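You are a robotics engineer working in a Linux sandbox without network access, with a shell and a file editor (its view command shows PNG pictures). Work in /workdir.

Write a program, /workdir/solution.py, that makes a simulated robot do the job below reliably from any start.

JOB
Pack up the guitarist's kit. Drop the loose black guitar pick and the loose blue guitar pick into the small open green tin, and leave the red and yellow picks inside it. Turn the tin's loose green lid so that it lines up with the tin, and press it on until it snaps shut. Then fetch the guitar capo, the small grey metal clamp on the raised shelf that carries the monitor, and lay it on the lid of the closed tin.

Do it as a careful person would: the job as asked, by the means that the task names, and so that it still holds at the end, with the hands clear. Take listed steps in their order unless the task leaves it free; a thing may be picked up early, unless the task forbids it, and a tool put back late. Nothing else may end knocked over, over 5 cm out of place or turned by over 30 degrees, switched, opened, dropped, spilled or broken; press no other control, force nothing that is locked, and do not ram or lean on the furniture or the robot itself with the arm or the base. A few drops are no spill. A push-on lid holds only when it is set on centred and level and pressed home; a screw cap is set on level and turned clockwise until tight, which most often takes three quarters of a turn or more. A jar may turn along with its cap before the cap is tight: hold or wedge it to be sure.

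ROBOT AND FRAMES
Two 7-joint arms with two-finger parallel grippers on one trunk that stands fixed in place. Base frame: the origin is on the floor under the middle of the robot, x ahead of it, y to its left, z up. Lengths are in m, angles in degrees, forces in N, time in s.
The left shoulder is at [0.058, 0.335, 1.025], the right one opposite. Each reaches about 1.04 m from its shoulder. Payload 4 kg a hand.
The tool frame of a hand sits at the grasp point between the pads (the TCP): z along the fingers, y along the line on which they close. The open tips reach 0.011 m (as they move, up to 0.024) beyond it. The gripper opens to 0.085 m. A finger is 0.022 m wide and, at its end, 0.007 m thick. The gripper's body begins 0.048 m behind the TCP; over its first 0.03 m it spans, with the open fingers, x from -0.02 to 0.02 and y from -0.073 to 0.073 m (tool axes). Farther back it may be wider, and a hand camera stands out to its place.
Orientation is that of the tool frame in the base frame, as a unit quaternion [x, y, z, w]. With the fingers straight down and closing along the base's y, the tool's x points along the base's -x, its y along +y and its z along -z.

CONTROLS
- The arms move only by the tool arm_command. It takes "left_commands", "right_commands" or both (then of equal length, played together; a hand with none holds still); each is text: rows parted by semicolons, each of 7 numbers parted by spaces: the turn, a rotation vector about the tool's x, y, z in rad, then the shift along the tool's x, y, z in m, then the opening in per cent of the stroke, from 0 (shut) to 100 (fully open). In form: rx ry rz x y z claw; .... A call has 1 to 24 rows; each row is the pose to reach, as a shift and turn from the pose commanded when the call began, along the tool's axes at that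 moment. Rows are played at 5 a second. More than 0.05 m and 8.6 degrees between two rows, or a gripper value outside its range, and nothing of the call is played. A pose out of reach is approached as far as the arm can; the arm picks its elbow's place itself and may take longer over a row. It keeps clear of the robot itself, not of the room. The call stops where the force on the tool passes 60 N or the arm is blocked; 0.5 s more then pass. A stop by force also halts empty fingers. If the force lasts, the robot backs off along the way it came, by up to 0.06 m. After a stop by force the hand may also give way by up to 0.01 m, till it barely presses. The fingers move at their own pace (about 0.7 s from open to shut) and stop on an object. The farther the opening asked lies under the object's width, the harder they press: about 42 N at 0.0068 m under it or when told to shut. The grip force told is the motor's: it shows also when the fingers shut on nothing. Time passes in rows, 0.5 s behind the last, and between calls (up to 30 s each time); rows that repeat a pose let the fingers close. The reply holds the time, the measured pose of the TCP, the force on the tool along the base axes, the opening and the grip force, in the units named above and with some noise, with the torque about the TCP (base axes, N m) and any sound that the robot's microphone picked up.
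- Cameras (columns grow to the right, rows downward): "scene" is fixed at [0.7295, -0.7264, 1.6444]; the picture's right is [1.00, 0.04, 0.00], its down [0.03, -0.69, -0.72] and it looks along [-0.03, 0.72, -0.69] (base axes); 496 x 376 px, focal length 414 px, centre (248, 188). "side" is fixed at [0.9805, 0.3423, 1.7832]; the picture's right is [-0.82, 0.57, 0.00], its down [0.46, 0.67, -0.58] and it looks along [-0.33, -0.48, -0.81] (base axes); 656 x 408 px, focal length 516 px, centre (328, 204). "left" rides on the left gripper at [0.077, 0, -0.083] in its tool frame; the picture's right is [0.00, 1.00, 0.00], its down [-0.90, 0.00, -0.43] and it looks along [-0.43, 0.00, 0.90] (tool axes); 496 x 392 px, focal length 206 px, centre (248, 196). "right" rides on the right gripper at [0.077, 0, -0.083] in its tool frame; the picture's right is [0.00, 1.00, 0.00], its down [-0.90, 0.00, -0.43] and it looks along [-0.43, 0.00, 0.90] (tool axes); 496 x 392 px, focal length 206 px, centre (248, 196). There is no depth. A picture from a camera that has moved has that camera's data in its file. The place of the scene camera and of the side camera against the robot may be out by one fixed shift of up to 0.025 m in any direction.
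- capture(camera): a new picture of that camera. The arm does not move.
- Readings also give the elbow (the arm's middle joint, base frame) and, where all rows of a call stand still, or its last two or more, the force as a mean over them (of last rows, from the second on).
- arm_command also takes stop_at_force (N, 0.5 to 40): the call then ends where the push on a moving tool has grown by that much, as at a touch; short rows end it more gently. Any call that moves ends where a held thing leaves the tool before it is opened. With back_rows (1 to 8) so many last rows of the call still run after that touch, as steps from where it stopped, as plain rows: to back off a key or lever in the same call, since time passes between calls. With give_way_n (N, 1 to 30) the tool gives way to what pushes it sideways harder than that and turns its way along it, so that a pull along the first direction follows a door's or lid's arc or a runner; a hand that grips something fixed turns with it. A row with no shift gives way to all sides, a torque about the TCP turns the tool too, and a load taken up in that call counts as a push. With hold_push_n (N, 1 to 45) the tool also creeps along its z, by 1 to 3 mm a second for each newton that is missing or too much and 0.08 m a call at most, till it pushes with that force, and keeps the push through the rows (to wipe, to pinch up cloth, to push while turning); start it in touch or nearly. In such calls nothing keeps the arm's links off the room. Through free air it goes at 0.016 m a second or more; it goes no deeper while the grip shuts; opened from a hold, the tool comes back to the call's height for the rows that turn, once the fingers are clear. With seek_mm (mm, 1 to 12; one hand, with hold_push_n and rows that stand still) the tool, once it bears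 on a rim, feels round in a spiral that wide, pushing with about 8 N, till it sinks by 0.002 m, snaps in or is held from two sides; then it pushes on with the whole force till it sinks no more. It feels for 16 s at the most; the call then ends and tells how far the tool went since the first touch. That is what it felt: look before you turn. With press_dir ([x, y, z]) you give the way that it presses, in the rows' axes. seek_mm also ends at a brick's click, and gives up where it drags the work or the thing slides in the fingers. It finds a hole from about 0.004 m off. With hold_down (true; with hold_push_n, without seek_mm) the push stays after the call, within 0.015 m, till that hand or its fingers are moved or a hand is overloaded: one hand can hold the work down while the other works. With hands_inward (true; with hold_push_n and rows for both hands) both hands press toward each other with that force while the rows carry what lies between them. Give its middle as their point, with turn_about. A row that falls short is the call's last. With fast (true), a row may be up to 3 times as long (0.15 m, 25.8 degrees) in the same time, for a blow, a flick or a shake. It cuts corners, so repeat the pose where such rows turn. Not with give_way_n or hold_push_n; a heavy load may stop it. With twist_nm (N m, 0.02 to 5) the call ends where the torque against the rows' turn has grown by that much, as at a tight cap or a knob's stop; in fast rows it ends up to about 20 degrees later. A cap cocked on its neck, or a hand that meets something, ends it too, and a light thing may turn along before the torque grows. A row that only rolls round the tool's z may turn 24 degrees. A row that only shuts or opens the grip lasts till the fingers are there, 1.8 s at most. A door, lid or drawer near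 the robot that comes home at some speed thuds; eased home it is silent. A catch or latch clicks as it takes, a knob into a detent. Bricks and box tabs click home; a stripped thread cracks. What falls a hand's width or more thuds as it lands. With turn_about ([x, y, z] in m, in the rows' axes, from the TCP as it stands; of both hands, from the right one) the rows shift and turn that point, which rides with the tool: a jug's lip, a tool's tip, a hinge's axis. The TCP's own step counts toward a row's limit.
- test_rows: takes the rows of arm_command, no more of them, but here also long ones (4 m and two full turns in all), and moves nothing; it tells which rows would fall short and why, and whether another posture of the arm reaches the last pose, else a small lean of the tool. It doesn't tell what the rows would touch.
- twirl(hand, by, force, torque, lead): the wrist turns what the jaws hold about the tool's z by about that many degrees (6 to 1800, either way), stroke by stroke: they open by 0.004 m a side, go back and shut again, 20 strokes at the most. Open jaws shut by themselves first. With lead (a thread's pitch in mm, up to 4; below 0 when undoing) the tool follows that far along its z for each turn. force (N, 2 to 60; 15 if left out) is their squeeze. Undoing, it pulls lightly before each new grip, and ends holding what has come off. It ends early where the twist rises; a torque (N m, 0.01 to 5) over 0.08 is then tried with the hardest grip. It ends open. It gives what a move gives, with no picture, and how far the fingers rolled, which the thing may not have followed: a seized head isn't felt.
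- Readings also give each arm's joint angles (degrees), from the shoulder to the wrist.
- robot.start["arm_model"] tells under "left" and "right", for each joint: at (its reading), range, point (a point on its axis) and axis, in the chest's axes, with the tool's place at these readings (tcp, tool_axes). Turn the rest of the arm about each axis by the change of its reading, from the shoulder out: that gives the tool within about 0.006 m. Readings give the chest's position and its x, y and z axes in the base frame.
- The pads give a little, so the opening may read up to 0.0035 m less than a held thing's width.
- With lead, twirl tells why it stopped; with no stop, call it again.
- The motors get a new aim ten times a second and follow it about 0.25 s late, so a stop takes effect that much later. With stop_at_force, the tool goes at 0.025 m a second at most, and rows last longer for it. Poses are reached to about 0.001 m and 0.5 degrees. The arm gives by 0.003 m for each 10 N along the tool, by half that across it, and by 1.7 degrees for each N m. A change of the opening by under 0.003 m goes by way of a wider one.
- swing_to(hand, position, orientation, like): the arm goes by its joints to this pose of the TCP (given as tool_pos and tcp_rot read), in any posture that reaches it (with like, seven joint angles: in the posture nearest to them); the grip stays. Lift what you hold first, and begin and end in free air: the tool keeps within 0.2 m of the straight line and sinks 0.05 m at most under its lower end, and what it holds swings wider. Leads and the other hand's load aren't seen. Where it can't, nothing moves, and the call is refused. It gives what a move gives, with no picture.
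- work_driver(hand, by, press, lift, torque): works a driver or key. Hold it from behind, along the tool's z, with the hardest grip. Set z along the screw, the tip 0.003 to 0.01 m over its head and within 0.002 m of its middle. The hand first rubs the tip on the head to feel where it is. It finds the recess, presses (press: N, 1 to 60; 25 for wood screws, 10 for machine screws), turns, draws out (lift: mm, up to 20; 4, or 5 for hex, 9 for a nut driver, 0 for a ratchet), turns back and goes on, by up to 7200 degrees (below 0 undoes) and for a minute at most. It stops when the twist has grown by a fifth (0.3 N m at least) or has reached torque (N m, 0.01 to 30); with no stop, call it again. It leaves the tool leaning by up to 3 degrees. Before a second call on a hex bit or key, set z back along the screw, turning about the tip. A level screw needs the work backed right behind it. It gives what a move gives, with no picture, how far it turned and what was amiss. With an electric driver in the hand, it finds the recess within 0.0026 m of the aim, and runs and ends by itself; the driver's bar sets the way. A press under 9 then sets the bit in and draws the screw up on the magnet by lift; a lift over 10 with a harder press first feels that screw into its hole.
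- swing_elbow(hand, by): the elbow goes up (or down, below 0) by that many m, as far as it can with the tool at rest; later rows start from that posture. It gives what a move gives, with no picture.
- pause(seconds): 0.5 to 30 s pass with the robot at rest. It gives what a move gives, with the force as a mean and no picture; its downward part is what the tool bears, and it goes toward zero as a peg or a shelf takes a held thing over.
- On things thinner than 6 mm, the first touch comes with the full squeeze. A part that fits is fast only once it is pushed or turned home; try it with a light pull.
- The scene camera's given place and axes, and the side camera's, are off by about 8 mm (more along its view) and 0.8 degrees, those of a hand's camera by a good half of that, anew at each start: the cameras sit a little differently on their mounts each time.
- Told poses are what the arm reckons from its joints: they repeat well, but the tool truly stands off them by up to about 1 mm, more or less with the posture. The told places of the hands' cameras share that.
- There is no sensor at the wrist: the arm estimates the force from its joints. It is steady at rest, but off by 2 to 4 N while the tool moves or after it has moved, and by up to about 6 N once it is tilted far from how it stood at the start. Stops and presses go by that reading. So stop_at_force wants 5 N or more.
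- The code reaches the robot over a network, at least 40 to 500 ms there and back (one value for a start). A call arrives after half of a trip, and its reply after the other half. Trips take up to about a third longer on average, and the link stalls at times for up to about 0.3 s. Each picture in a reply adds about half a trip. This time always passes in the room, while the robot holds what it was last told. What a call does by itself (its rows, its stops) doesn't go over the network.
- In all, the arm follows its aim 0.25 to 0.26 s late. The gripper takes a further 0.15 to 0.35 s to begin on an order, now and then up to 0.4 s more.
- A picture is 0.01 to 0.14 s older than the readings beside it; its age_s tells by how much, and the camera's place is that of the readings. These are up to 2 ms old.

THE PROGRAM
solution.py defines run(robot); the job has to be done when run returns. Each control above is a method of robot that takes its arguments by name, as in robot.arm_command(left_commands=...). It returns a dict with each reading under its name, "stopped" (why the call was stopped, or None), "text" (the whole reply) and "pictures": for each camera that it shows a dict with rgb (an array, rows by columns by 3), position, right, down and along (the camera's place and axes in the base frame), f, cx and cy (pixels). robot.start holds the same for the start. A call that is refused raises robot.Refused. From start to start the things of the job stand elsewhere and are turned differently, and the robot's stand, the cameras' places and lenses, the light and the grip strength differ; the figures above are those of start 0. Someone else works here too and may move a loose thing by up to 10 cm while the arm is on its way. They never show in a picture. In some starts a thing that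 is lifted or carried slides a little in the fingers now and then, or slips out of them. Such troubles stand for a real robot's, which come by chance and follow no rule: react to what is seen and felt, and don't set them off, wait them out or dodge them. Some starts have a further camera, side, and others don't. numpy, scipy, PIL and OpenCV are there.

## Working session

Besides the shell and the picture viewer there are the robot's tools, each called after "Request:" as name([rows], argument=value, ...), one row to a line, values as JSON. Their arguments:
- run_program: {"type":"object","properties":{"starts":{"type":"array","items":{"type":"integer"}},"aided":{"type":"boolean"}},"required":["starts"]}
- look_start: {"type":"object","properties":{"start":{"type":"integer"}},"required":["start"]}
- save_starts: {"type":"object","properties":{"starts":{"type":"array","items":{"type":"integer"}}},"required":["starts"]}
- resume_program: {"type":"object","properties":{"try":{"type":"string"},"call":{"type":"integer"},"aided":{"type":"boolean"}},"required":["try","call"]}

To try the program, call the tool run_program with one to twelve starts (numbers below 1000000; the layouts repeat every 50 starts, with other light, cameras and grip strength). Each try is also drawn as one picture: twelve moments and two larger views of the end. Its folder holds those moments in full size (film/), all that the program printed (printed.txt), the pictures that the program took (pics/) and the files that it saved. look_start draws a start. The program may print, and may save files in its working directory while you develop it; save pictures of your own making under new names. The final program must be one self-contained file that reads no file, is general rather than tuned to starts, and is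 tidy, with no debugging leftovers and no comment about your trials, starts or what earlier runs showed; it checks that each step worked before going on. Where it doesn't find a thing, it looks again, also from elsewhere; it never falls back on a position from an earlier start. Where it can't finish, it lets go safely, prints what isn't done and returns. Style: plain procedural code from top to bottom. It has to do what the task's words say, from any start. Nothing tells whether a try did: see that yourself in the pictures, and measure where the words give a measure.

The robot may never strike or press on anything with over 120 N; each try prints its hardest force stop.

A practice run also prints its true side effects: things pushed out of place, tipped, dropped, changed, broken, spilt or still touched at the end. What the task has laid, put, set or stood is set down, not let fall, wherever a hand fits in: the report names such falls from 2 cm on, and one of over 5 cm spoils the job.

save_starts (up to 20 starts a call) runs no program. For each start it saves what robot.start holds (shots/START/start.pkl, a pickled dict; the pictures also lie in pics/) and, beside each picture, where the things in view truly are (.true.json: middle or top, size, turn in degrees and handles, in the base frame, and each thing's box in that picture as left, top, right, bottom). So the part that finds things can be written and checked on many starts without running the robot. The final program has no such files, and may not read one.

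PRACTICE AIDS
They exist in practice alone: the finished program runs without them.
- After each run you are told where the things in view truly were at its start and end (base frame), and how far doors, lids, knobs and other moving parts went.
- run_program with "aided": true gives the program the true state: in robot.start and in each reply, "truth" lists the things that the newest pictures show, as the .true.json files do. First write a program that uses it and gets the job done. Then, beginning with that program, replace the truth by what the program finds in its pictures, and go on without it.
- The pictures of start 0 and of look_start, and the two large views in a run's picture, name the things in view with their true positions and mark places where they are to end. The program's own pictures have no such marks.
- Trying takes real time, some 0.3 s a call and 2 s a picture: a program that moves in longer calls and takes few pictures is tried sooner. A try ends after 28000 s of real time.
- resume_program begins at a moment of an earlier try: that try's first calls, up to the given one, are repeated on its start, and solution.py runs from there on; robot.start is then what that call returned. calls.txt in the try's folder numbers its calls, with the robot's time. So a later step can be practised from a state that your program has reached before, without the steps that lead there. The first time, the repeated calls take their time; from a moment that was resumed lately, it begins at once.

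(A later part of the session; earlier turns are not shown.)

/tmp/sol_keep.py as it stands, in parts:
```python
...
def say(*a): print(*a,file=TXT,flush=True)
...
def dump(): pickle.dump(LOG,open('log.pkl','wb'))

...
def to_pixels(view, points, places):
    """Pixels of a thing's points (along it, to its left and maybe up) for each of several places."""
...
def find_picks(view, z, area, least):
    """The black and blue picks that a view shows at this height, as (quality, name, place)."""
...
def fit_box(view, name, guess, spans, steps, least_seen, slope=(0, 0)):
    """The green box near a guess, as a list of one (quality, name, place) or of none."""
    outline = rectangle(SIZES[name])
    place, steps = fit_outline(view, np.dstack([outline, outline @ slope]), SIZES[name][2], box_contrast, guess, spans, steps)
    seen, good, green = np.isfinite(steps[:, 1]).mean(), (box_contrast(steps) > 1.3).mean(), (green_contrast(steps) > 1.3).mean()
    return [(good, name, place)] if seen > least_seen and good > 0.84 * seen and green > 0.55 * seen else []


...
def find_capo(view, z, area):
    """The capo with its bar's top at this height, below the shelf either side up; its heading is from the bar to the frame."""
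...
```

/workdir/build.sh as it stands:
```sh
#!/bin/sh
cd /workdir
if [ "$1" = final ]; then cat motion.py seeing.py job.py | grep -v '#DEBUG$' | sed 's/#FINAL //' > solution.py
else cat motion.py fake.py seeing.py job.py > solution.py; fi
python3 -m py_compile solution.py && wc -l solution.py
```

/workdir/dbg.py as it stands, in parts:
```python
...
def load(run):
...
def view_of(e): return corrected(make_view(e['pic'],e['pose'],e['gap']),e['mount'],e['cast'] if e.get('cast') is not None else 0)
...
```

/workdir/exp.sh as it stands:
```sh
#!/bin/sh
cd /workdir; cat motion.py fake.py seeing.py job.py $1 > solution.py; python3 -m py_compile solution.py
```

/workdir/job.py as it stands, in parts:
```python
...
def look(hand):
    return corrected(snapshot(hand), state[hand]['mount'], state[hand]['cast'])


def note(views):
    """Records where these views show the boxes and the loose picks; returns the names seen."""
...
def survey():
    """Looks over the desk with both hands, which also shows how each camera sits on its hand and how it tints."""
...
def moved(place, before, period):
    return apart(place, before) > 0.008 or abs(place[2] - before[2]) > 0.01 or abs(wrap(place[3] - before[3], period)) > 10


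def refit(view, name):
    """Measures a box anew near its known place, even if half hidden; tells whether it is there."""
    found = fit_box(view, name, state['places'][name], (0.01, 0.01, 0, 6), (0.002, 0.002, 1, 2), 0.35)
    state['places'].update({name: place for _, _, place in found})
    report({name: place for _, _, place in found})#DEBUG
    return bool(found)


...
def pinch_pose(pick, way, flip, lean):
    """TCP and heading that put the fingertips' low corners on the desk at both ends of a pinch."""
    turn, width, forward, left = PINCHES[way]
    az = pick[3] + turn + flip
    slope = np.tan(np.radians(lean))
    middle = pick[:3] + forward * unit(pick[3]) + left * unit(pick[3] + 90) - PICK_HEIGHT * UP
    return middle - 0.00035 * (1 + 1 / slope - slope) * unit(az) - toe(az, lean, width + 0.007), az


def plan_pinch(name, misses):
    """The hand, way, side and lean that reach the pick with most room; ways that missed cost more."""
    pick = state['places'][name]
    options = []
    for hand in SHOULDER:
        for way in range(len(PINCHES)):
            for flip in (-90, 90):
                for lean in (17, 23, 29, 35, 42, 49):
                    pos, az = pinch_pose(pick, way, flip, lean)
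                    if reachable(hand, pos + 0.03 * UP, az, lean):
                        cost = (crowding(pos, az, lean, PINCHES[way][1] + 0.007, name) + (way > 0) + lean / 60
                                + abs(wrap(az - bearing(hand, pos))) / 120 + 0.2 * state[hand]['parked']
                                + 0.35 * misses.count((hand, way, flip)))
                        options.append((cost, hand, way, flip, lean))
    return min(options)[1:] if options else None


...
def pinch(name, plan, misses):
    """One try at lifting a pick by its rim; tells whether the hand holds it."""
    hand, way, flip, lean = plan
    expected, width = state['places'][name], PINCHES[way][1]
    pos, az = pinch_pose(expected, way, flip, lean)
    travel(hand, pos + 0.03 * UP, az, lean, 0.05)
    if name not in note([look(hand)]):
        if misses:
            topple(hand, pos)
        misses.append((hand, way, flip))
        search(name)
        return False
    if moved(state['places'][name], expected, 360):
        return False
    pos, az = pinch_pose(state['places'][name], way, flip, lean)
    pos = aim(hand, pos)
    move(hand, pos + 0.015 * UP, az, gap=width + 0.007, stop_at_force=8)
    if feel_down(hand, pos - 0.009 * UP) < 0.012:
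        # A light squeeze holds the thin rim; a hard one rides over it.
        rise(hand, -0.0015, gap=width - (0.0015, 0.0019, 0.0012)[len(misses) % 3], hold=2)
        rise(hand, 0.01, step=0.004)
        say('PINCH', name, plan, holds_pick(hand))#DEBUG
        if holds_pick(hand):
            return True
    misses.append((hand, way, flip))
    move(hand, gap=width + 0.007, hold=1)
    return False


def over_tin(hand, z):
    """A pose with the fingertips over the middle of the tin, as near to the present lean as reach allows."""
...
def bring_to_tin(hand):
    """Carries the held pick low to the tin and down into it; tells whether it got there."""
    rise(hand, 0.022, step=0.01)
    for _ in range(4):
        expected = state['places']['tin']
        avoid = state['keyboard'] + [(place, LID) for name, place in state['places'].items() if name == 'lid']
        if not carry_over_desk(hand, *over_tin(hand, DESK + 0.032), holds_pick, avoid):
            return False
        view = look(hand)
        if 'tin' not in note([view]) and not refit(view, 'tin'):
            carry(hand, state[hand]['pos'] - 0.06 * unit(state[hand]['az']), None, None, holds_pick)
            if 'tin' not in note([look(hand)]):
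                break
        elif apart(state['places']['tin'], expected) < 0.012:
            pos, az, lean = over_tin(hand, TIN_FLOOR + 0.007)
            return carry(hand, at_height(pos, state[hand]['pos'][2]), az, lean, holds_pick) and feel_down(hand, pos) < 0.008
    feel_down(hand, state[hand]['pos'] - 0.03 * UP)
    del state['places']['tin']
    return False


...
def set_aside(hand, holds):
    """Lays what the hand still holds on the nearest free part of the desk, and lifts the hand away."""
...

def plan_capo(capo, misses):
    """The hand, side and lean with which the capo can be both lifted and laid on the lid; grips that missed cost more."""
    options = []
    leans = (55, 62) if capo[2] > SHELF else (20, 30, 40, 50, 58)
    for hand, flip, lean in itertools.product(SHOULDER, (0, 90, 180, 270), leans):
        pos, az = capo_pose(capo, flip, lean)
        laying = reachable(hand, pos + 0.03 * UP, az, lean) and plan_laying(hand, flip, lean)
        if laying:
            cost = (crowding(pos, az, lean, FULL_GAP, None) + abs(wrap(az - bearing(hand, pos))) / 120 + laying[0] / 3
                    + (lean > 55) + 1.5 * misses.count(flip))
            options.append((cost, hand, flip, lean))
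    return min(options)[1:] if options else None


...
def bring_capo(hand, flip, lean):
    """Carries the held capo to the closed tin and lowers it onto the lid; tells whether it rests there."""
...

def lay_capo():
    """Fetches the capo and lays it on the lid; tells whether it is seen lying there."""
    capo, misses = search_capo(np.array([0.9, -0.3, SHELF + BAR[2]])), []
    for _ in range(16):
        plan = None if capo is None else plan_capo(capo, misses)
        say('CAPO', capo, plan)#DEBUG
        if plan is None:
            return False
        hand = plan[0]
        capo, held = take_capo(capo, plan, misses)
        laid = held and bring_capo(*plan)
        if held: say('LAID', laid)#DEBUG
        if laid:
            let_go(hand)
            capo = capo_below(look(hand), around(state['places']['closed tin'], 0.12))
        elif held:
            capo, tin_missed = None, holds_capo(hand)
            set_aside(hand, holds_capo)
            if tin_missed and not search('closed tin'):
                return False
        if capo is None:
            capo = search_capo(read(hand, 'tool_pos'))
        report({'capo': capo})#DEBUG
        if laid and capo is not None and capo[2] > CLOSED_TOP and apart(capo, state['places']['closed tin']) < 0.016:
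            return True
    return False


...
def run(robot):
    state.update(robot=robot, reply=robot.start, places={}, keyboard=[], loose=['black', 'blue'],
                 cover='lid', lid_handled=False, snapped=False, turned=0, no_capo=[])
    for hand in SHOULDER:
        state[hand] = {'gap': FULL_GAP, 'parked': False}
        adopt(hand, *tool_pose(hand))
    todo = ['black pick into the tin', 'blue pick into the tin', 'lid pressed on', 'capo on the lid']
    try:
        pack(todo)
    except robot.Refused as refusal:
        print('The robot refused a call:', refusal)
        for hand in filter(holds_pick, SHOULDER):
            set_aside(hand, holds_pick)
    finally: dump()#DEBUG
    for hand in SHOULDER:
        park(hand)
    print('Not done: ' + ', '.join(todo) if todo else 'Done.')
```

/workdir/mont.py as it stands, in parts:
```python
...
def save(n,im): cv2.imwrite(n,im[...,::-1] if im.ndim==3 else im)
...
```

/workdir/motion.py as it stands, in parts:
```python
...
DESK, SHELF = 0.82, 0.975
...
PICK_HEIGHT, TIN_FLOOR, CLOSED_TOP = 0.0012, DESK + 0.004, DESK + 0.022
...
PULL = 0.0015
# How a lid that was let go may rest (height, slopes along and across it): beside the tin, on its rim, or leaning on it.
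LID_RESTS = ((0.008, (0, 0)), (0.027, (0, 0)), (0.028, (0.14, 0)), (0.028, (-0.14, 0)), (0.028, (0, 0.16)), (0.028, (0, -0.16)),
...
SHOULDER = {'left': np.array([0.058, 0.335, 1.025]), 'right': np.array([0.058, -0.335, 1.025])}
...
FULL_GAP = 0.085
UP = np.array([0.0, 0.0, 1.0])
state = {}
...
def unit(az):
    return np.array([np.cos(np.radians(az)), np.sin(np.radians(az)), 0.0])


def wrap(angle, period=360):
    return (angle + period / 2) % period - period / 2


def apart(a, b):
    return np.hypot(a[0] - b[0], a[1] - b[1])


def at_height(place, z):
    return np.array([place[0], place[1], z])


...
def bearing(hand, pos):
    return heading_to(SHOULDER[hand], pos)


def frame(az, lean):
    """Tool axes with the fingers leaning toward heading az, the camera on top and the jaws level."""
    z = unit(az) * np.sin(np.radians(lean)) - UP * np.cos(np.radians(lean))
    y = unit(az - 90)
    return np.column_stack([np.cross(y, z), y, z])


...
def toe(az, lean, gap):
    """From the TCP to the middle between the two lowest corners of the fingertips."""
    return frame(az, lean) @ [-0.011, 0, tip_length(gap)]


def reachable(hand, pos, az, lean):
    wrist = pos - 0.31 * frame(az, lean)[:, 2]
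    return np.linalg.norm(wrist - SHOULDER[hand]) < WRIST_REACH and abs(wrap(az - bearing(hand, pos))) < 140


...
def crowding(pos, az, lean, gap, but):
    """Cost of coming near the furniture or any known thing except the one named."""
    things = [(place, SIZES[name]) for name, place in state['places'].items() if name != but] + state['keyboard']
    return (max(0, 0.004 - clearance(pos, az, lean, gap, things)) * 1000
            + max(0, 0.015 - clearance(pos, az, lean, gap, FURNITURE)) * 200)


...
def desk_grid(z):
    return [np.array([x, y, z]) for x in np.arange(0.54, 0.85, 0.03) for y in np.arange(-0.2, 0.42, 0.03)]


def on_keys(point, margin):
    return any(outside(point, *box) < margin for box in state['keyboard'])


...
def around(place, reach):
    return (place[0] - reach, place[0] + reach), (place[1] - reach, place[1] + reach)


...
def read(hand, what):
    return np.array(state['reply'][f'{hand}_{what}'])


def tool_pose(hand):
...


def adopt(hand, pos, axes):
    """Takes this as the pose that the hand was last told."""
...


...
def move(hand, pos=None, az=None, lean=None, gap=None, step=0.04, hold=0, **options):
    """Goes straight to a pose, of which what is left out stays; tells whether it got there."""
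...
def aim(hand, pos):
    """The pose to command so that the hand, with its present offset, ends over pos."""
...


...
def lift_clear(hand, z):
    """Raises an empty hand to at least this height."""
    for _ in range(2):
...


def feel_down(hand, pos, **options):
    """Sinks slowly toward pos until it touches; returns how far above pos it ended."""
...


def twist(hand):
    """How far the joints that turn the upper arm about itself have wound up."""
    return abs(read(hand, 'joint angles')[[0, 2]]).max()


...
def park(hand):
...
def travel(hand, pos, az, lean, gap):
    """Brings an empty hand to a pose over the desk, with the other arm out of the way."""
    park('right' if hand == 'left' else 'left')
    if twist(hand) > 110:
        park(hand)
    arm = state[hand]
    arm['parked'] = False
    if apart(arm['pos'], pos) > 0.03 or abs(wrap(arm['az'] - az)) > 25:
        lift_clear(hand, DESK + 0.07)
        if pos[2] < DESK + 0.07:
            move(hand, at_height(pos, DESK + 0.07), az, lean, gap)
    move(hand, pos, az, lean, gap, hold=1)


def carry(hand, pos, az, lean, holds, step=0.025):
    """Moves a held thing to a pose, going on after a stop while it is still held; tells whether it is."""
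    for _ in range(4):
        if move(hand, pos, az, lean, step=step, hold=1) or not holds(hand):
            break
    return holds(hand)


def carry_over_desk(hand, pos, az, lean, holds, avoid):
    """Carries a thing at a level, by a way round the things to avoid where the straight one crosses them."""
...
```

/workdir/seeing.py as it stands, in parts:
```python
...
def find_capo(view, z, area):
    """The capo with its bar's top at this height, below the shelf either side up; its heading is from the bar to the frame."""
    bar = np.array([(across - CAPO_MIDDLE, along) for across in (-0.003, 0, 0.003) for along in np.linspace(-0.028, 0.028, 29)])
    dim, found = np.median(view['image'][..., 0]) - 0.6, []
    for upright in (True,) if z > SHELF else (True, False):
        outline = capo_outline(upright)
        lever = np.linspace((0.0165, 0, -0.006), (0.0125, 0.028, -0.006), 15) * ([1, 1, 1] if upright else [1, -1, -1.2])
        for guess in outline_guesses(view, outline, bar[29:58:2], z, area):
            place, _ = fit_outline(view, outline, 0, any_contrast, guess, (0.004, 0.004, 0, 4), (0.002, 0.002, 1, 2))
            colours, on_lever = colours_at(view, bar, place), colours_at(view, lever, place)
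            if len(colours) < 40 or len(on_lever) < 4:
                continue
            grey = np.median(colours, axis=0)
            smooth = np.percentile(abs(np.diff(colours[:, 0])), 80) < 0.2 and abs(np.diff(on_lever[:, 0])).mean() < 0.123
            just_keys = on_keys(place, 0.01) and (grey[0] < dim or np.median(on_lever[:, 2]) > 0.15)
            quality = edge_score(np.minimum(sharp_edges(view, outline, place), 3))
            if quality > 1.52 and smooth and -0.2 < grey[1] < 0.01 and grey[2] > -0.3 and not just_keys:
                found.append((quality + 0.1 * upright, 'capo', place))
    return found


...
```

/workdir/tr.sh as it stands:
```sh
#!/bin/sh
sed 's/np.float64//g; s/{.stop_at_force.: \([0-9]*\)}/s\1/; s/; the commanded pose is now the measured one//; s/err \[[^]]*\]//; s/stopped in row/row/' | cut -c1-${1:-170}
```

```bash
cd /workdir && ls runs/056_start110; cat runs/056_start110/printed.txt; grep -n -A60 'SEARCH capo' runs/056_start110/trace.txt | ./tr.sh 150 | head -70; tail -50 runs/056_start110/calls.txt | cut -c1-110 | head -60
```

```text
calls.txt
film
film.png
log.pkl
pics
printed.txt
solution.py
trace.txt
Done.
100:SEARCH capo [ 0.9   -0.3    0.991]
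101-  l t=139 [0.5589 0.0177 0.9   ] 7 12  F [0.3, -0.8, -0.1] g 0.085 0.0    J [37, 38, 1, 80, 9, 53, -48]
102-  l t=143 [0.4  0.46 1.1 ] 0 15  F [0.6, 0.3, 0.1] g 0.085 0.0    J [-7, -3, 19, 102, -6, 68, 27]
103-  r t=147 [ 0.84 -0.3   1.06] 0 55  F [-2.4, -1.5, 1.8] g 0.085 0.0    J [3, 35, 0, 80, 13, 10, -14]
104-LOOK 16 right search_capo
105-CAPO [ 0.9876 -0.3106  0.991  -3.75  ] ('right', 0, 55)
106-  r t=150 [ 0.9465 -0.3079  1.0251] -4 55  F [-4.5, -3.6, 1.4] g 0.085 0.0    J [4, 52, 2, 53, 11, 21, -16]
107-LOOK 17 right take_capo
108-   saw capo [  0.9872  -0.3098   0.991  357.4375] off [-0.8 -1.8] z -9.0 turn 0.4 tilt 2
109-  r t=153 [ 0.9599 -0.3083  1.0171] -3 55  F [-4.0, -5.0, 1.9] g 0.085 0.0   s8 J [3, 54, 1, 49, 11, 22, -14]
110-  r t=155 [ 0.9599 -0.3083  0.9951] -3 55  F [-2.1, -2.9, 4.7] g 0.085 0.1   s5 J [3, 56, 1, 51, 11, 19, -14]
111-  r t=157 [ 0.9599 -0.3083  0.9951] -3 55  F [-3.3, -3.4, 4.4] g 0.0741 43.6    J [3, 56, 1, 51, 11, 19, -14]
112-  r t=158 [ 0.9599 -0.3083  1.0071] -3 55  F [-2.8, -2.6, -0.8] g 0.0741 43.8    J [3, 55, 1, 50, 11, 20, -14]
113-  r t=161 [ 0.84   -0.3083  1.0071] 0 55  F [-3.6, -3.3, 3.1] g 0.0554 0.1 row 6 (right hand): the held thing left the tool ['heard: click, click,
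114-LAID False
115-  r t=163 [ 0.84   -0.3077  1.0058] 0 55  F [-3.4, -3.4, 2.4] g 0.0714 0.0    J [4, 39, 3, 84, 12, 2, -14]
116:SEARCH capo [ 0.8401 -0.3076  1.0061]
117-  r t=164 [ 0.84 -0.3   1.06] 0 55  F [-3.1, -4.4, 1.4] g 0.085 0.1    J [4, 35, 1, 80, 12, 10, -13]
118-LOOK 18 right search_capo
119-  r t=167 [ 0.87 -0.16  1.06] 0 55  F [-3.1, -1.8, 1.8] g 0.085 0.1    J [25, 43, 17, 66, 11, 19, -27]
120-LOOK 19 right search_capo
121-  r t=170 [ 0.88 -0.38  1.06] -0 55  F [-2.5, -2.6, 3.3] g 0.085 0.1    J [-11, 41, -11, 69, 8, 15, -1]
122-LOOK 20 right search_capo
123-  r t=173 [ 0.72  -0.34   0.955] -10 35  F [-1.7, -3.4, 0.9] g 0.085 0.1    J [7, 32, 7, 92, 9, 22, -19]
124-LOOK 21 right lookouts
125-   saw capo [  0.7364  -0.2974   0.845  252.9375] off [ 1.4 -3.4] z -15.0 turn -176.1 tilt 160
126-CAPO [  0.7364  -0.2974   0.845  252.9375] ('right', 90, 20)
127-  r t=180 [ 0.7258 -0.2915  0.89  ] -17 20  F [-3.7, -0.3, 1.5] g 0.085 0.1    J [11, 44, 8, 75, 4, 43, -26]
128-  r t=181 [ 0.7258 -0.2915  0.8845] -17 20  F [-2.0, -2.3, -0.1] g 0.085 0.1    J [11, 44, 8, 75, 4, 43, -26]
129-LOOK 22 right take_capo
130-   saw capo [  0.7394  -0.2954   0.845  249.3125] off [ 4.4 -1.4] z -15.0 turn -179.7 tilt 160
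131-  r t=184 [ 0.7433 -0.2937  0.8765] -21 20  F [-3.6, -2.2, 1.4] g 0.085 0.1   s8 J [12, 47, 9, 70, 3, 45, -29]
132-  r t=186 [ 0.7433 -0.2937  0.8545] -21 20  F [0.4, -0.6, 0.9] g 0.085 0.0   s5 J [12, 49, 9, 72, 3, 42, -30]
133-  r t=188 [ 0.7433 -0.2937  0.8545] -21 20  F [-0.4, 0.1, 0.8] g 0.0511 43.2    J [12, 49, 9, 72, 3, 42, -30]
134-  r t=190 [ 0.7433 -0.2937  0.8665] -21 20  F [-1.9, -1.9, -0.2] g 0.0511 43.7    J [12, 48, 9, 71, 3, 44, -30]
135-  r t=191 [ 0.7433 -0.2937  0.8955] -21 20  F [-1.7, -0.6, -1.9] g 0.0511 43.6    J [12, 46, 9, 69, 3, 48, -29]
136-  r t=194 [ 0.54   -0.2     0.8955] -5 20  F [-2.2, 0.8, 0.0] g 0.0511 43.9    J [26, 25, 8, 110, 10, 28, -32]
137-  r t=197 [ 0.4687 -0.0143  0.8955] 20 20  F [-1.0, -1.8, 2.3] g 0.0511 44.5    J [43, 27, 2, 107, 14, 29, -33]
138-LOOK 23 right bring_capo
139-   saw closed tin [0.5624 0.0166 0.842  7.6562] off [ 0.4 -0.4] z -1.0 turn -0.3 tilt 0
140-  r t=199 [0.5645 0.02   0.8955] 20 20  F [-3.6, -0.7, 2.5] g 0.0511 43.9    J [36, 37, -3, 87, 13, 37, -27]
141-  r t=202 [0.5645 0.02   0.8615] 20 20  F [-2.6, -0.5, 1.6] g 0.0511 43.8 TOUCH  s5 J [36, 39, -2, 89, 14, 34, -28]
142-LAID True
143-  r t=204 [0.5658 0.0201 0.869 ] 20 20  F [-2.5, -1.4, 2.1] g 0.0675 0.0    J [36, 39, -2, 89, 14, 34, -28]
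144-  r t=205 [0.5658 0.0201 0.89  ] 20 20  F [-2.2, -0.2, -0.4] g 0.0675 0.1    J [36, 37, -3, 88, 13, 37, -27]
145-LOOK 24 right lay_capo
146-   saw capo [  0.5613   0.0153   0.858  289.4375] off [2.3 1.3] z -17.0 turn -179.6 tilt 159
147-  r t=207 [0.5658 0.0201 0.9   ] 20 20  F [-1.6, -0.8, 1.1] g 0.0675 0.1    J [36, 36, -3, 87, 13, 38, -27]
148-  r t=211 [ 0.4  -0.46  1.1 ] 0 15  F [-0.5, 1.2, 1.2] g 0.0675 0.0    J [-10, -3, 17, 102, -6, 68, 28]
59 119.5 s arm_command
60 121.2 s arm_command
61 122.9 s arm_command
62 125.9 s arm_command
63 126.2 s capture
64 128.2 s arm_command
65 131.9 s arm_command
66 133.1 s arm_command
67 134.8 s arm_command
68 135.7 s arm_command
69 137.4 s arm_command
70 137.6 s capture
71 139.1 s arm_command
72 142.6 s arm_command
73 146.7 s arm_command
74 146.9 s capture
75 149.7 s arm_command
76 149.9 s capture
77 152.6 s arm_command
78 155.1 s arm_command
79 157.0 s arm_command
80 158.5 s arm_command
81 160.8 s arm_command
82 162.6 s arm_command
83 163.9 s arm_command
84 164.2 s capture
85 166.9 s arm_command
86 167.1 s capture
87 170.3 s arm_command
88 170.6 s capture
89 172.9 s arm_command
90 173.2 s capture
91 179.5 s arm_command
92 180.6 s arm_command
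93 180.8 s capture
94 184.0 s arm_command
95 186.4 s arm_command
96 188.5 s arm_command
97 190.1 s arm_command
98 191.4 s arm_command
99 194.2 s arm_command
100 196.8 s arm_command
101 197.0 s capture
102 199.4 s arm_command
103 202.5 s arm_command
104 203.8 s arm_command
105 204.8 s arm_command
106 205.2 s capture
107 207.3 s arm_command
108 210.8 s arm_command
```

```bash
cd /workdir && for f in motion seeing job; do cp $f.py ${f}_056.py; done && python3 - <<'EOF'
import re
m=open('motion.py').read(); j=open('job.py').read()
def rep(s,a,b):
    assert s.count(a)==1,(s.count(a),a)
    return s.replace(a,b)
m=rep(m,'''    """How far the joints that turn the upper arm about itself have wound up."""
    return abs(read(hand, 'joint angles')[[0, 2]]).max()
''','''    """How far the joints that turn the arm about itself have wound up; the last one may go farther."""
    return (abs(read(hand, 'joint angles')[::2]) - [0, 0, 0, 55]).max()
''')
m=rep(m,'''    """Brings an empty hand to a pose over the desk, with the other arm out of the way."""
    park('right' if hand == 'left' else 'left')
    if twist(hand) > 110:
        park(hand)
    arm = state[hand]
    arm['parked'] = False
    if apart(arm['pos'], pos) > 0.03 or abs(wrap(arm['az'] - az)) > 25:
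        lift_clear(hand, DESK + 0.07)
        if pos[2] < DESK + 0.07:
            move(hand, at_height(pos, DESK + 0.07), az, lean, gap)
    move(hand, pos, az, lean, gap, hold=1)
''','''    """Brings an empty hand to a pose over the desk, with the other arm out of the way; anew if the arm winds up."""
    park('right' if hand == 'left' else 'left')
    arm = state[hand]
    for again in (False, True):
        if again:
            park(hand)
        arm['parked'] = False
        if apart(arm['pos'], pos) > 0.03 or abs(wrap(arm['az'] - az)) > 25:
            lift_clear(hand, DESK + 0.07)
            if pos[2] < DESK + 0.07:
                move(hand, at_height(pos, DESK + 0.07), az, lean, gap)
        move(hand, pos, az, lean, gap, hold=1)
        if twist(hand) < 95:
            break
''')
m=rep(m,'''    """Moves a held thing to a pose, going on after a stop while it is still held; tells whether it is."""
    for _ in range(4):
        if move(hand, pos, az, lean, step=step, hold=1) or not holds(hand):
            break
    return holds(hand)
''','''    """Moves a held thing to a pose, going on after a stop while it is still held; tells whether it got there."""
    for _ in range(4):
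        if move(hand, pos, az, lean, step=step, hold=1) or not holds(hand):
            return holds(hand)
    return False
''')
j=rep(j,'''    """Measures a box anew near its known place, even if half hidden; tells whether it is there."""
    found = fit_box(view, name, state['places'][name], (0.01, 0.01, 0, 6), (0.002, 0.002, 1, 2), 0.35)
''','''    """Measures a thing anew at its known place, even if dim or half hidden; tells whether it is there."""
    known_place = state['places'][name]
    if name in state['loose']:
        found = find_picks(view, known_place[2], around(known_place, 0.03), 0.3)
        found = [pick for pick in found if pick[1] == name and not moved(pick[2], known_place, 360)]
    else:
        found = fit_box(view, name, known_place, (0.01, 0.01, 0, 6), (0.002, 0.002, 1, 2), 0.35)
''')
j=rep(j,'''    slope = np.tan(np.radians(lean))
    middle = pick[:3] + forward * unit(pick[3]) + left * unit(pick[3] + 90) - PICK_HEIGHT * UP
    return middle - 0.00035 * (1 + 1 / slope - slope) * unit(az) - toe(az, lean, width + 0.007), az
''','''    middle = pick[:3] + forward * unit(pick[3]) + left * unit(pick[3] + 90) - PICK_HEIGHT * UP
    return middle - PICK_HEIGHT / np.tan(np.radians(2 * lean)) * unit(az) - toe(az, lean, width + 0.007), az
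''')
j=rep(j,"+ (way > 0) + lean / 60","+ 1.4 * (way > 0) + lean / 60")
j=rep(j,"+ 0.35 * misses.count((hand, way, flip)))","+ 0.25 * misses.count((hand, way, flip)))")
j=rep(j,'''    if name not in note([look(hand)]):
        if misses:
''','''    view = look(hand)
    if name not in note([view]) and not refit(view, name):
        if misses:
''')
j=rep(j,'''    pos, az = pinch_pose(state['places'][name], way, flip, lean)
    pos = aim(hand, pos)
''','''    pos, az = pinch_pose(state['places'][name], way, flip, lean)
    # After misses the aim varies, in case the camera is off.
    pos = aim(hand, pos) + (0, 0, -0.001, 0.001, -0.002)[len(misses) % 5] * unit(az)
''')
j=rep(j,'''        if not carry_over_desk(hand, *over_tin(hand, DESK + 0.032), holds_pick, avoid):
            return False
''','''        if not carry_over_desk(hand, *over_tin(hand, DESK + 0.032), holds_pick, avoid):
            break
''')
j=rep(j,'''            if 'tin' not in note([look(hand)]):
                break
        elif''','''            if 'tin' not in note([look(hand)]):
                del state['places']['tin']
                break
        elif''')
j=rep(j,'''    feel_down(hand, state[hand]['pos'] - 0.03 * UP)
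    del state['places']['tin']
    return False
''','''    set_aside(hand, holds_pick)
    return False
''')
open('motion.py','w').write(m); open('job.py','w').write(j)
EOF
grep -n "def set_aside" -A14 job.py
```

```text
382:def set_aside(hand, holds):
383-    """Lays what the hand still holds on the nearest free part of the desk, and lifts the hand away."""
384-    arm = state[hand]
385-    boxes = [place for name, place in state['places'].items() if 'tin' in name]
386-    spots = [spot for spot in desk_grid(arm['pos'][2]) if free_desk(spot) and all(apart(spot, box) > 0.125 for box in boxes)
387-             and reachable(hand, spot, arm['az'], arm['lean'])]
388-    if holds(hand) and spots:
389-        carry(hand, min(spots, key=lambda spot: apart(spot, arm['pos'])), None, None, holds)
390-    if holds(hand):
391-        feel_down(hand, at_height(arm['pos'], DESK))
392-    let_go(hand)
393-
394-
395-def press_lid(hand):
396-    """Presses the seated lid home with the shut fingertips on its middle."""
```

```bash
cd /workdir && python3 - <<'EOF'
j=open('job.py').read(); s=open('seeing.py').read()
def rep(s,a,b):
    assert s.count(a)==1,(s.count(a),a)
    return s.replace(a,b)
j=rep(j,"for name, place in state['places'].items() if 'tin' in name]","for name, place in state['places'].items() if name not in state['loose']]")
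s=rep(s,"found.append((quality + 0.1 * upright, 'capo', place))","found.append((quality + 0.1 * upright, 'capo', np.append(place, upright)))")
open('job.py','w').write(j); open('seeing.py','w').write(s)
EOF
./build.sh; grep -h 'saw capo' runs/0[2-5]*/trace.txt | sed 's/.*tilt //' | sort -n | uniq -c | tr '\n' ';'; echo; grep -c 'saw capo.*tilt \(1[0-9][0-9]\|[2-9][0-9]\)' runs/0[2-5]*/trace.txt | grep -v ':0'; cat t23.py
```

```text
1298 solution.py
     50    saw capo None ;    146 2;      2 6;     14 8;      1 9;      2 10;      2 11;      6 14;      3 155;      1 156;     69 157;     86 159;      2 160;
runs/026_start72/trace.txt:76
runs/027_start75/trace.txt:79
runs/032_start72/trace.txt:3
runs/056_start110/trace.txt:3
exec(open('/workdir/dbg.py').read())
import sys
L=load(sys.argv[1]); state['keyboard']=[]
for i in map(int,sys.argv[2:]):
    e=L[i]; view=view_of(e); t=[t for t in e['truth'] if t['name']=='guitar capo'][0]
    bar = np.array([(across - CAPO_MIDDLE, along) for across in (-0.003, 0, 0.003) for along in np.linspace(-0.028, 0.028, 29)])
    for z in (0.836,0.845):
        up=t['tilt']<90
        outline=capo_outline(up); out=[]
        lever = np.linspace((0.0165, 0, -0.006), (0.0125, 0.028, -0.006), 15) * ([1, 1, 1] if up else [1, -1, -1.2])
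        for k,guess in enumerate(list(outline_guesses(view, outline, bar[29:58:2], z, around(t['centre'],0.12)))+[np.array([*t['centre'][:2],z,t['yaw']+(90 if up else -90)])]):
            place, _ = fit_outline(view, outline, 0, any_contrast, guess, (0.004, 0.004, 0, 4), (0.002, 0.002, 1, 2))
            c=colours_at(view,bar,place); l=colours_at(view,lever,place)
            if len(c)<40 or apart(place,t['centre'])>0.015: continue
            g=np.median(c,0); es=edge_score(np.minimum(sharp_edges(view, outline, place), 3))
            out.append((round(float(es),2),k,'r80 %.2f lever %.2f'%(np.percentile(abs(np.diff(c[:,0])),80),abs(np.diff(l[:,0])).mean()),(g-[np.median(view['image'][...,0]),0,0]).round(2).tolist(),place.round(3).tolist()))
        print(i,z,sorted(out)[::-1][:2])
```

```bash
cd /workdir && cat > t40.py <<'EOF'
exec(open('/workdir/dbg.py').read())
import sys,re
state['keyboard']=[]
def scores(e):
    view=view_of(e); t=[t for t in e['truth'] if t['name']=='guitar capo']
    if not t: return
    t=t[0]
    if t['centre'][2]>0.9: return
    z=0.858 if t['centre'][2]>0.848 and t['tilt']<90 or t['centre'][2]>0.853 else 0.845 if 0.69<t['centre'][0]<0.82 and t['centre'][1]<-0.08 else 0.836
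    f=find_capo(view,z,around(t['centre'],0.04))
    f=[x for x in f if apart(x[2],t['centre'])<0.02]
    q=[max([x[0] for x in f if x[2][4]==u],default=0) for u in (1,0)]
    return t['tilt'],z,round(float(q[0]),2),round(float(q[1]),2),t['centre']
for run,step in (('026_start72',9),('027_start75',9),('032_start72',1),('056_start110',1),('031_*',1),('033_*',1),('034_*',1),('049_start100',1),('049_start101',1),('056_start151',1),('056_start206',1),('056_start229',1),('056_start175',1)):
    L=load(run); E=[(i,e) for i,e in enumerate(L) if e['tag'] in('take_capo','lay_capo')][::step]
    for i,e in E:
        r=scores(e)
        if r: print(run,i,e['tag'],r,'' if (r[0]<90)==(r[2]>r[3]) else 'WRONG',flush=True)
EOF
time python3 t40.py
```

```text
026_start72 49 take_capo (159, 0.836, 0.0, 1.89, [0.769, 0.076, 0.831]) 
026_start72 96 take_capo (159, 0.836, 0.0, 0.0, [0.769, 0.076, 0.831]) 
026_start72 105 take_capo (159, 0.836, 0.0, 0.0, [0.769, 0.076, 0.831]) 
026_start72 118 take_capo (159, 0.836, 0.0, 0.0, [0.769, 0.076, 0.831]) 
026_start72 128 take_capo (159, 0.836, 0.0, 0.0, [0.769, 0.076, 0.831]) 
027_start75 50 take_capo (157, 0.845, 1.69, 0.0, [0.748, -0.12, 0.838]) WRONG
027_start75 90 take_capo (157, 0.845, 0.0, 0.0, [0.748, -0.12, 0.838]) 
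027_start75 99 take_capo (157, 0.845, 0.0, 0.0, [0.748, -0.12, 0.838]) 
027_start75 141 take_capo (157, 0.845, 0.0, 1.62, [0.748, -0.12, 0.838]) 
027_start75 175 take_capo (157, 0.845, 0.0, 0.0, [0.748, -0.12, 0.838]) 
032_start72 9 take_capo (10, 0.845, 0.0, 0.0, [0.691, -0.281, 0.835]) WRONG
032_start72 12 take_capo (2, 0.836, 1.83, 0.0, [0.585, 0.285, 0.83]) 
032_start72 14 take_capo (159, 0.836, 0.0, 1.89, [0.706, 0.122, 0.831]) 
032_start72 16 lay_capo (159, 0.836, 0.0, 0.0, [0.679, -0.017, 0.853]) 
056_start110 22 take_capo (160, 0.845, 1.67, 1.74, [0.735, -0.294, 0.84]) 
056_start110 24 lay_capo (159, 0.858, 0.0, 1.91, [0.559, 0.014, 0.854]) 
031_* 10 take_capo (2, 0.836, 2.01, 1.56, [0.619, -0.402, 0.83]) 
031_* 15 take_capo (2, 0.836, 1.94, 0.0, [0.758, 0.053, 0.83]) 
031_* 19 take_capo (2, 0.836, 1.94, 0.0, [0.852, -0.002, 0.83]) 
031_* 21 lay_capo (2, 0.858, 1.78, 0.0, [0.562, 0.025, 0.852]) 
033_* 12 take_capo (2, 0.836, 2.09, 0.0, [0.581, -0.047, 0.83]) 
033_* 17 take_capo (2, 0.836, 1.69, 0.0, [0.746, 0.19, 0.83]) 
033_* 19 take_capo (2, 0.845, 2.04, 0.0, [0.75, -0.283, 0.839]) 
033_* 21 lay_capo (2, 0.858, 1.92, 0.0, [0.607, 0.082, 0.852]) Traceback (most recent call last):
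  File "/workdir/t40.py", line 15, in <module>
    L=load(run); E=[(i,e) for i,e in enumerate(L) if e['tag'] in('take_capo','lay_capo')][::step]
  File "<string>", line 6, in load
IndexError: list index out of range

real	0m4.889s
user	0m4.606s
sys	0m0.378s
```

```bash
cd /workdir && cat > t41.py <<'EOF'
exec(open('/workdir/dbg.py').read())
ims=[]
for run,i in (('032_start72',14),('026_start72',49),('056_start110',24),('033_*',12),('031_*',15),('056_start110',17)):
    e=load(run)[i]; v=view_of(e); t=[t for t in e['truth'] if t['name']=='guitar capo'][0]
    c=to_pixels(v,np.zeros((1,2)),np.array([[*t['centre'],0]]))[0,0].astype(int)
    im=np.pad(e['pic']['rgb'],((80,80),(80,80),(0,0)))[c[1]:c[1]+160,c[0]:c[0]+160]
    ims.append(cv2.resize((255*(im/255.)**0.7).astype(np.uint8),None,fx=3,fy=3,interpolation=cv2.INTER_CUBIC)); print(t)
Image.fromarray(np.vstack([np.hstack(ims[:3]),np.hstack(ims[3:])])).save('v/a.png')
EOF
python3 t41.py
```

```text
{'name': 'guitar capo', 'centre': [0.706, 0.122, 0.831], 'size': [0.087, 0.055, 0.023], 'yaw': -64.0, 'tilt': 159, 'foot_top_z': [0.811, 0.852]}
{'name': 'guitar capo', 'centre': [0.769, 0.076, 0.831], 'size': [0.087, 0.055, 0.023], 'yaw': -47.0, 'tilt': 159, 'foot_top_z': [0.811, 0.852]}
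{'name': 'guitar capo', 'centre': [0.559, 0.014, 0.854], 'size': [0.087, 0.055, 0.023], 'yaw': 19.0, 'tilt': 159, 'foot_top_z': [0.834, 0.875]}
{'name': 'guitar capo', 'centre': [0.581, -0.047, 0.83], 'size': [0.087, 0.055, 0.023], 'yaw': 152.0, 'tilt': 2, 'foot_top_z': [0.818, 0.843]}
{'name': 'guitar capo', 'centre': [0.758, 0.053, 0.83], 'size': [0.087, 0.055, 0.023], 'yaw': 92.0, 'tilt': 2, 'foot_top_z': [0.818, 0.843]}
{'name': 'guitar capo', 'centre': [0.988, -0.308, 0.987], 'size': [0.087, 0.055, 0.023], 'yaw': -93.0, 'tilt': 2, 'foot_top_z': [0.975, 1.0]}
```

View /workdir/v/a.png

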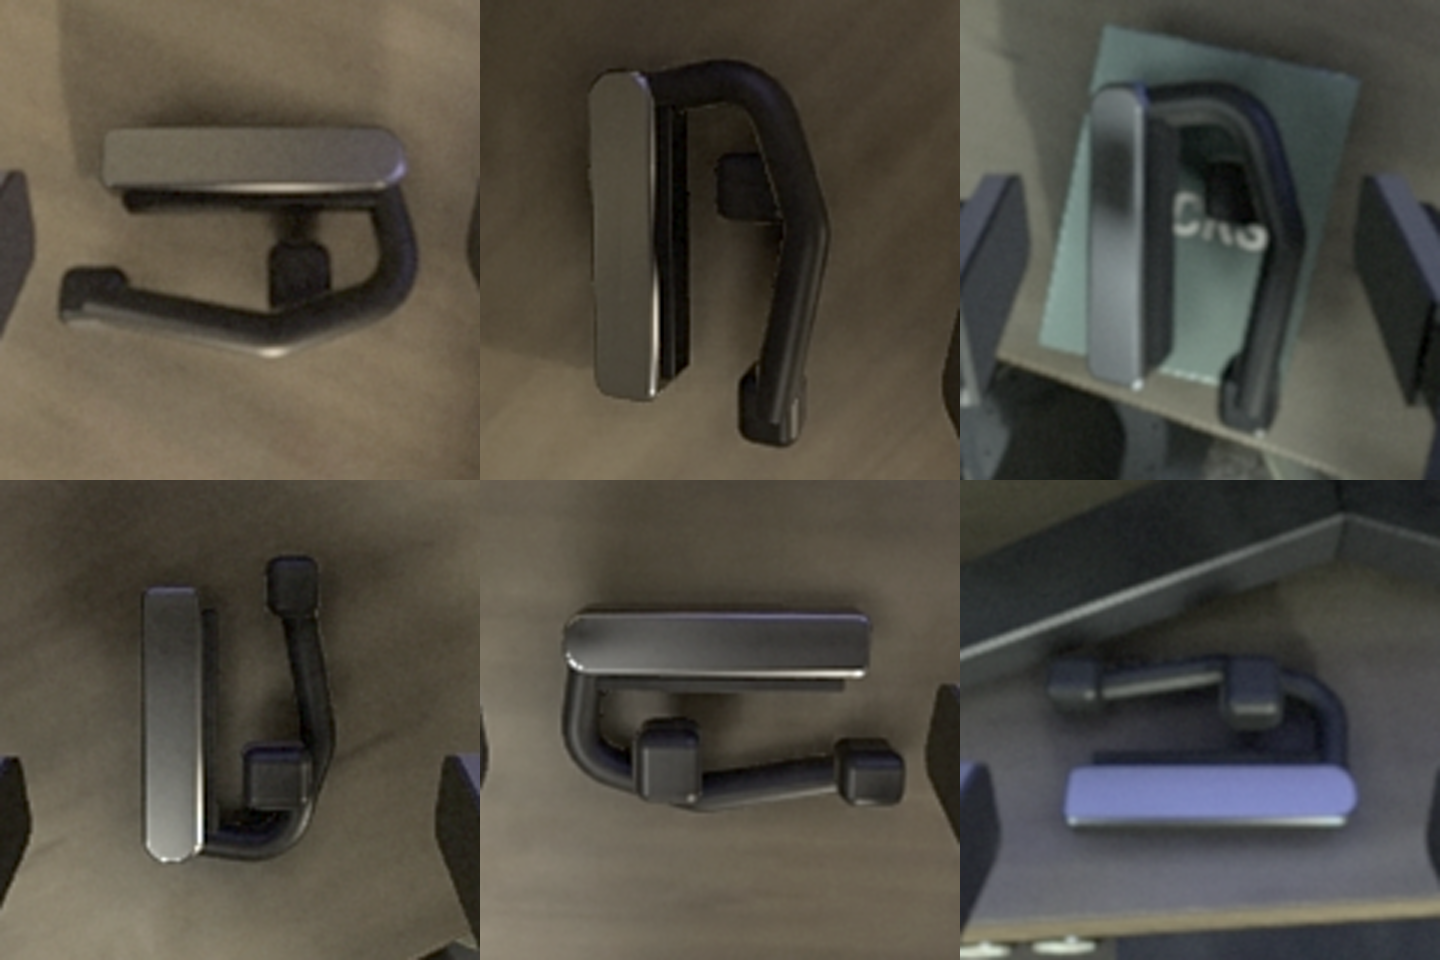

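View /workdir/start0/pics/000_side.png

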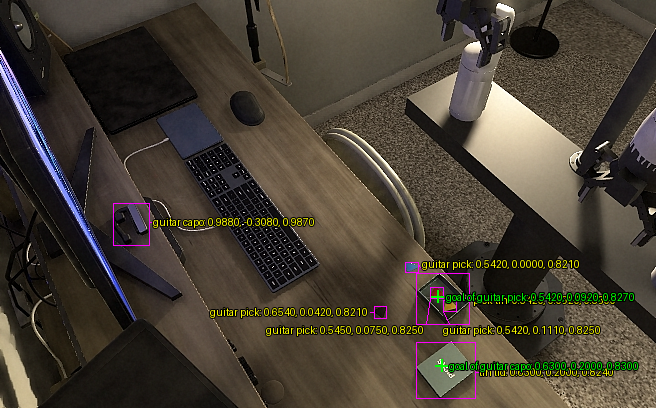

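View /workdir/start0/pics/000_scene.png

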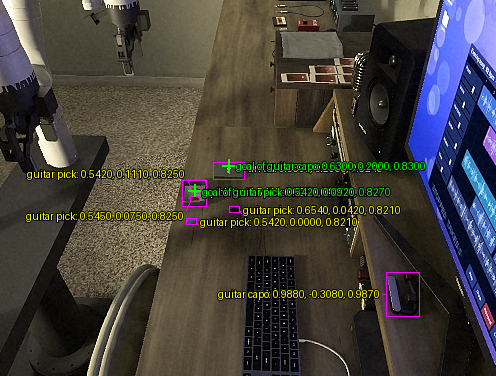

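```bash
cd /workdir && python3 - <<'EOF'
m=open('motion.py').read(); j=open('job.py').read(); s=open('seeing.py').read()
def rep(s,a,b):
    assert s.count(a)==1,(s.count(a),a)
    return s.replace(a,b)
m=rep(m,"np.arange(-0.2, 0.42, 0.03)","np.arange(-0.32, 0.42, 0.03)")
m=rep(m,"# How a lid that was let go","# The leans at which an overturned capo is gripped and let go again.\nTURNING_OVER = (58, -55)\n# How a lid that was let go")
s=rep(s,'''    """The capo with its bar's top at this height, below the shelf either side up; its heading is from the bar to the frame."""''',
'''    """The capo with its bar's top at this height. Its heading is from the bar to the frame; a fifth number is 1 if it is upright."""''')
j=rep(j,'''                    + (lean > 55) + 1.5 * misses.count(flip))
''','''                    + (lean > 55) + 1.5 * misses.count(flip) + 4 * (not capo[4] and not turns_over(flip, lean)))
''')
j=rep(j,'''def plan_capo(capo, misses):''','''def turns_over(flip, lean):
    return flip % 180 and lean == TURNING_OVER[0]


def plan_capo(capo, misses):''')
j=rep(j,'''def lay_capo():''','''def turn_over(hand):
    """Stands the held capo on one end, on a free part of the desk, and tips it on toward its right side."""
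    arm, options = state[hand], []
    for spot, az in itertools.product(desk_grid(DESK + 0.085), range(-120, 121, 30)):
        room = spot[0] > 0.59 and not on_keys(spot, 0.09) and apart(spot, state['places']['closed tin']) > 0.15
        if room and all(reachable(hand, spot, az, lean) for lean in TURNING_OVER):
            cost = sum(crowding(spot - 0.04 * UP, az, lean, FULL_GAP, None) for lean in TURNING_OVER)
            options.append((cost + apart(spot, arm['pos']) + abs(abs(az - bearing(hand, spot)) - 80) / 100, tuple(spot), az))
    if options:
        _, spot, az = min(options)
        say('TURN OVER', spot, az)#DEBUG
        if all(carry(hand, np.array(spot), *pose, holds_capo) for pose in ((az, TURNING_OVER[0]), (az, TURNING_OVER[1]))):
            feel_down(hand, at_height(spot, DESK + 0.03))
            move(hand, gap=FULL_GAP, hold=2)


def lay_capo():''')
j=rep(j,'''        laid = held and bring_capo(*plan)
''','''        if held and not capo[4] and turns_over(*plan[1:]):
            turn_over(hand)
        laid = held and capo[4] and bring_capo(*plan)
''')
j=rep(j,'''        if laid and capo is not None and capo[2] > CLOSED_TOP and apart(capo, state['places']['closed tin']) < 0.016:
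''','''        if laid and capo is not None and capo[4] and capo[2] > CLOSED_TOP and apart(capo, state['places']['closed tin']) < 0.016:
''')
open('motion.py','w').write(m); open('job.py','w').write(j); open('seeing.py','w').write(s)
EOF
cat > e19.py <<'EOF'

def run(robot):
    state.update(robot=robot, reply=robot.start, places={}, keyboard=[], loose=[], cover='closed tin', lid_handled=False, snapped=False, turned=0, no_capo=[])
    for hand in SHOULDER:
        state[hand] = {'gap': FULL_GAP, 'parked': False}
        adopt(hand, *tool_pose(hand))
    try:
        lift_clear('right',1.05)
        survey()
        print('laid',lay_capo())
        for hand in SHOULDER: park(hand)
    finally: dump()
EOF
./exp.sh e19.py
```

```text
(no output)
```

Request:
resume_program(try="056_start110", call=83, aided=true)

```text
start 110: the program ran to its end; ended at 333 s after 76 calls; force stops 0; side effects: none; picture: runs/057_start110/film.png
truly, at the start (base frame, m): guitar pick middle [0.813, -0.067, 0.821], turned 39.0 degrees; pick tin middle [0.557, 0.021, 0.83], turned 97.0 degrees; guitar pick middle [0.774, -0.011, 0.821], turned -168.0 degrees; guitar capo middle [0.988, -0.308, 0.987], turned -93.0 degrees; tin lid middle [0.63, 0.2, 0.824], turned -90.0 degrees; guitar pick middle [0.538, 0.02, 0.825], turned -173.0 degrees; guitar pick middle [0.574, 0.025, 0.825], turned -173.0 degrees
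truly, at the end (base frame, m): guitar pick middle [0.562, 0.018, 0.826], turned 36.0 degrees; pick tin middle [0.562, 0.017, 0.83], turned 98.0 degrees; guitar pick middle [0.562, 0.018, 0.827], turned -144.0 degrees; guitar capo middle [0.559, 0.016, 0.853], turned -40.0 degrees; tin lid middle [0.562, 0.017, 0.839], turned -82.0 degrees; gel wrist rest middle [0.596, -0.61, 0.828]; keypad zero key middle [0.71, -0.472, 0.827], slid to -0.0 (shut 0.0, open 0.002); forward arrow key middle [0.71, -0.44, 0.827], slid to -0.0 (shut 0.0, open 0.002); pop filter middle [0.378, -0.865, 1.02], turned to -0.0 degrees (shut 0.0, open -60.0); down arrow key middle [0.71, -0.421, 0.827], slid to -0.0 (shut 0.0, open 0.002); back arrow key middle [0.71, -0.403, 0.827], slid to -0.0 (shut 0.0, open 0.002); second ctrl key middle [0.71, -0.376, 0.827], slid to -0.0 (shut 0.0, open 0.002); keypad enter key middle [0.719, -0.517, 0.827], slid to -0.0 (shut 0.0, open 0.002); second fn key middle [0.71, -0.353, 0.827], slid to -0.0 (shut 0.0, open 0.002); up arrow key middle [0.728, -0.421, 0.827], slid to -0.0 (shut 0.0, open 0.002); menu key middle [0.71, -0.332, 0.827], slid to -0.0 (shut 0.0, open 0.002)
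truly, parts that move: forward arrow key slides from 0 (shut) to 2 (open) mm: -0 at the start, -0 to -0 on the way, -0 at the end; keypad zero key slides from 0 (shut) to 2 (open) mm: -0 at the start, -0 to -0 on the way, -0 at the end; down arrow key slides from 0 (shut) to 2 (open) mm: -0 at the start, -0 to -0 on the way, -0 at the end; back arrow key slides from 0 (shut) to 2 (open) mm: -0 at the start, -0 to -0 on the way, -0 at the end; keypad dot key slides from 0 (shut) to 2 (open) mm: -0 at the start, -0 to -0 on the way, -0 at the end; second ctrl key slides from 0 (shut) to 2 (open) mm: -0 at the start, -0 to -0 on the way, -0 at the end; pop filter turns from 0 (shut) to -60 (open) degrees: -0 at the start, -0 to -0 on the way, -0 at the end; second fn key slides from 0 (shut) to 2 (open) mm: -0 at the start, -0 to -0 on the way, -0 at the end
laid True
```

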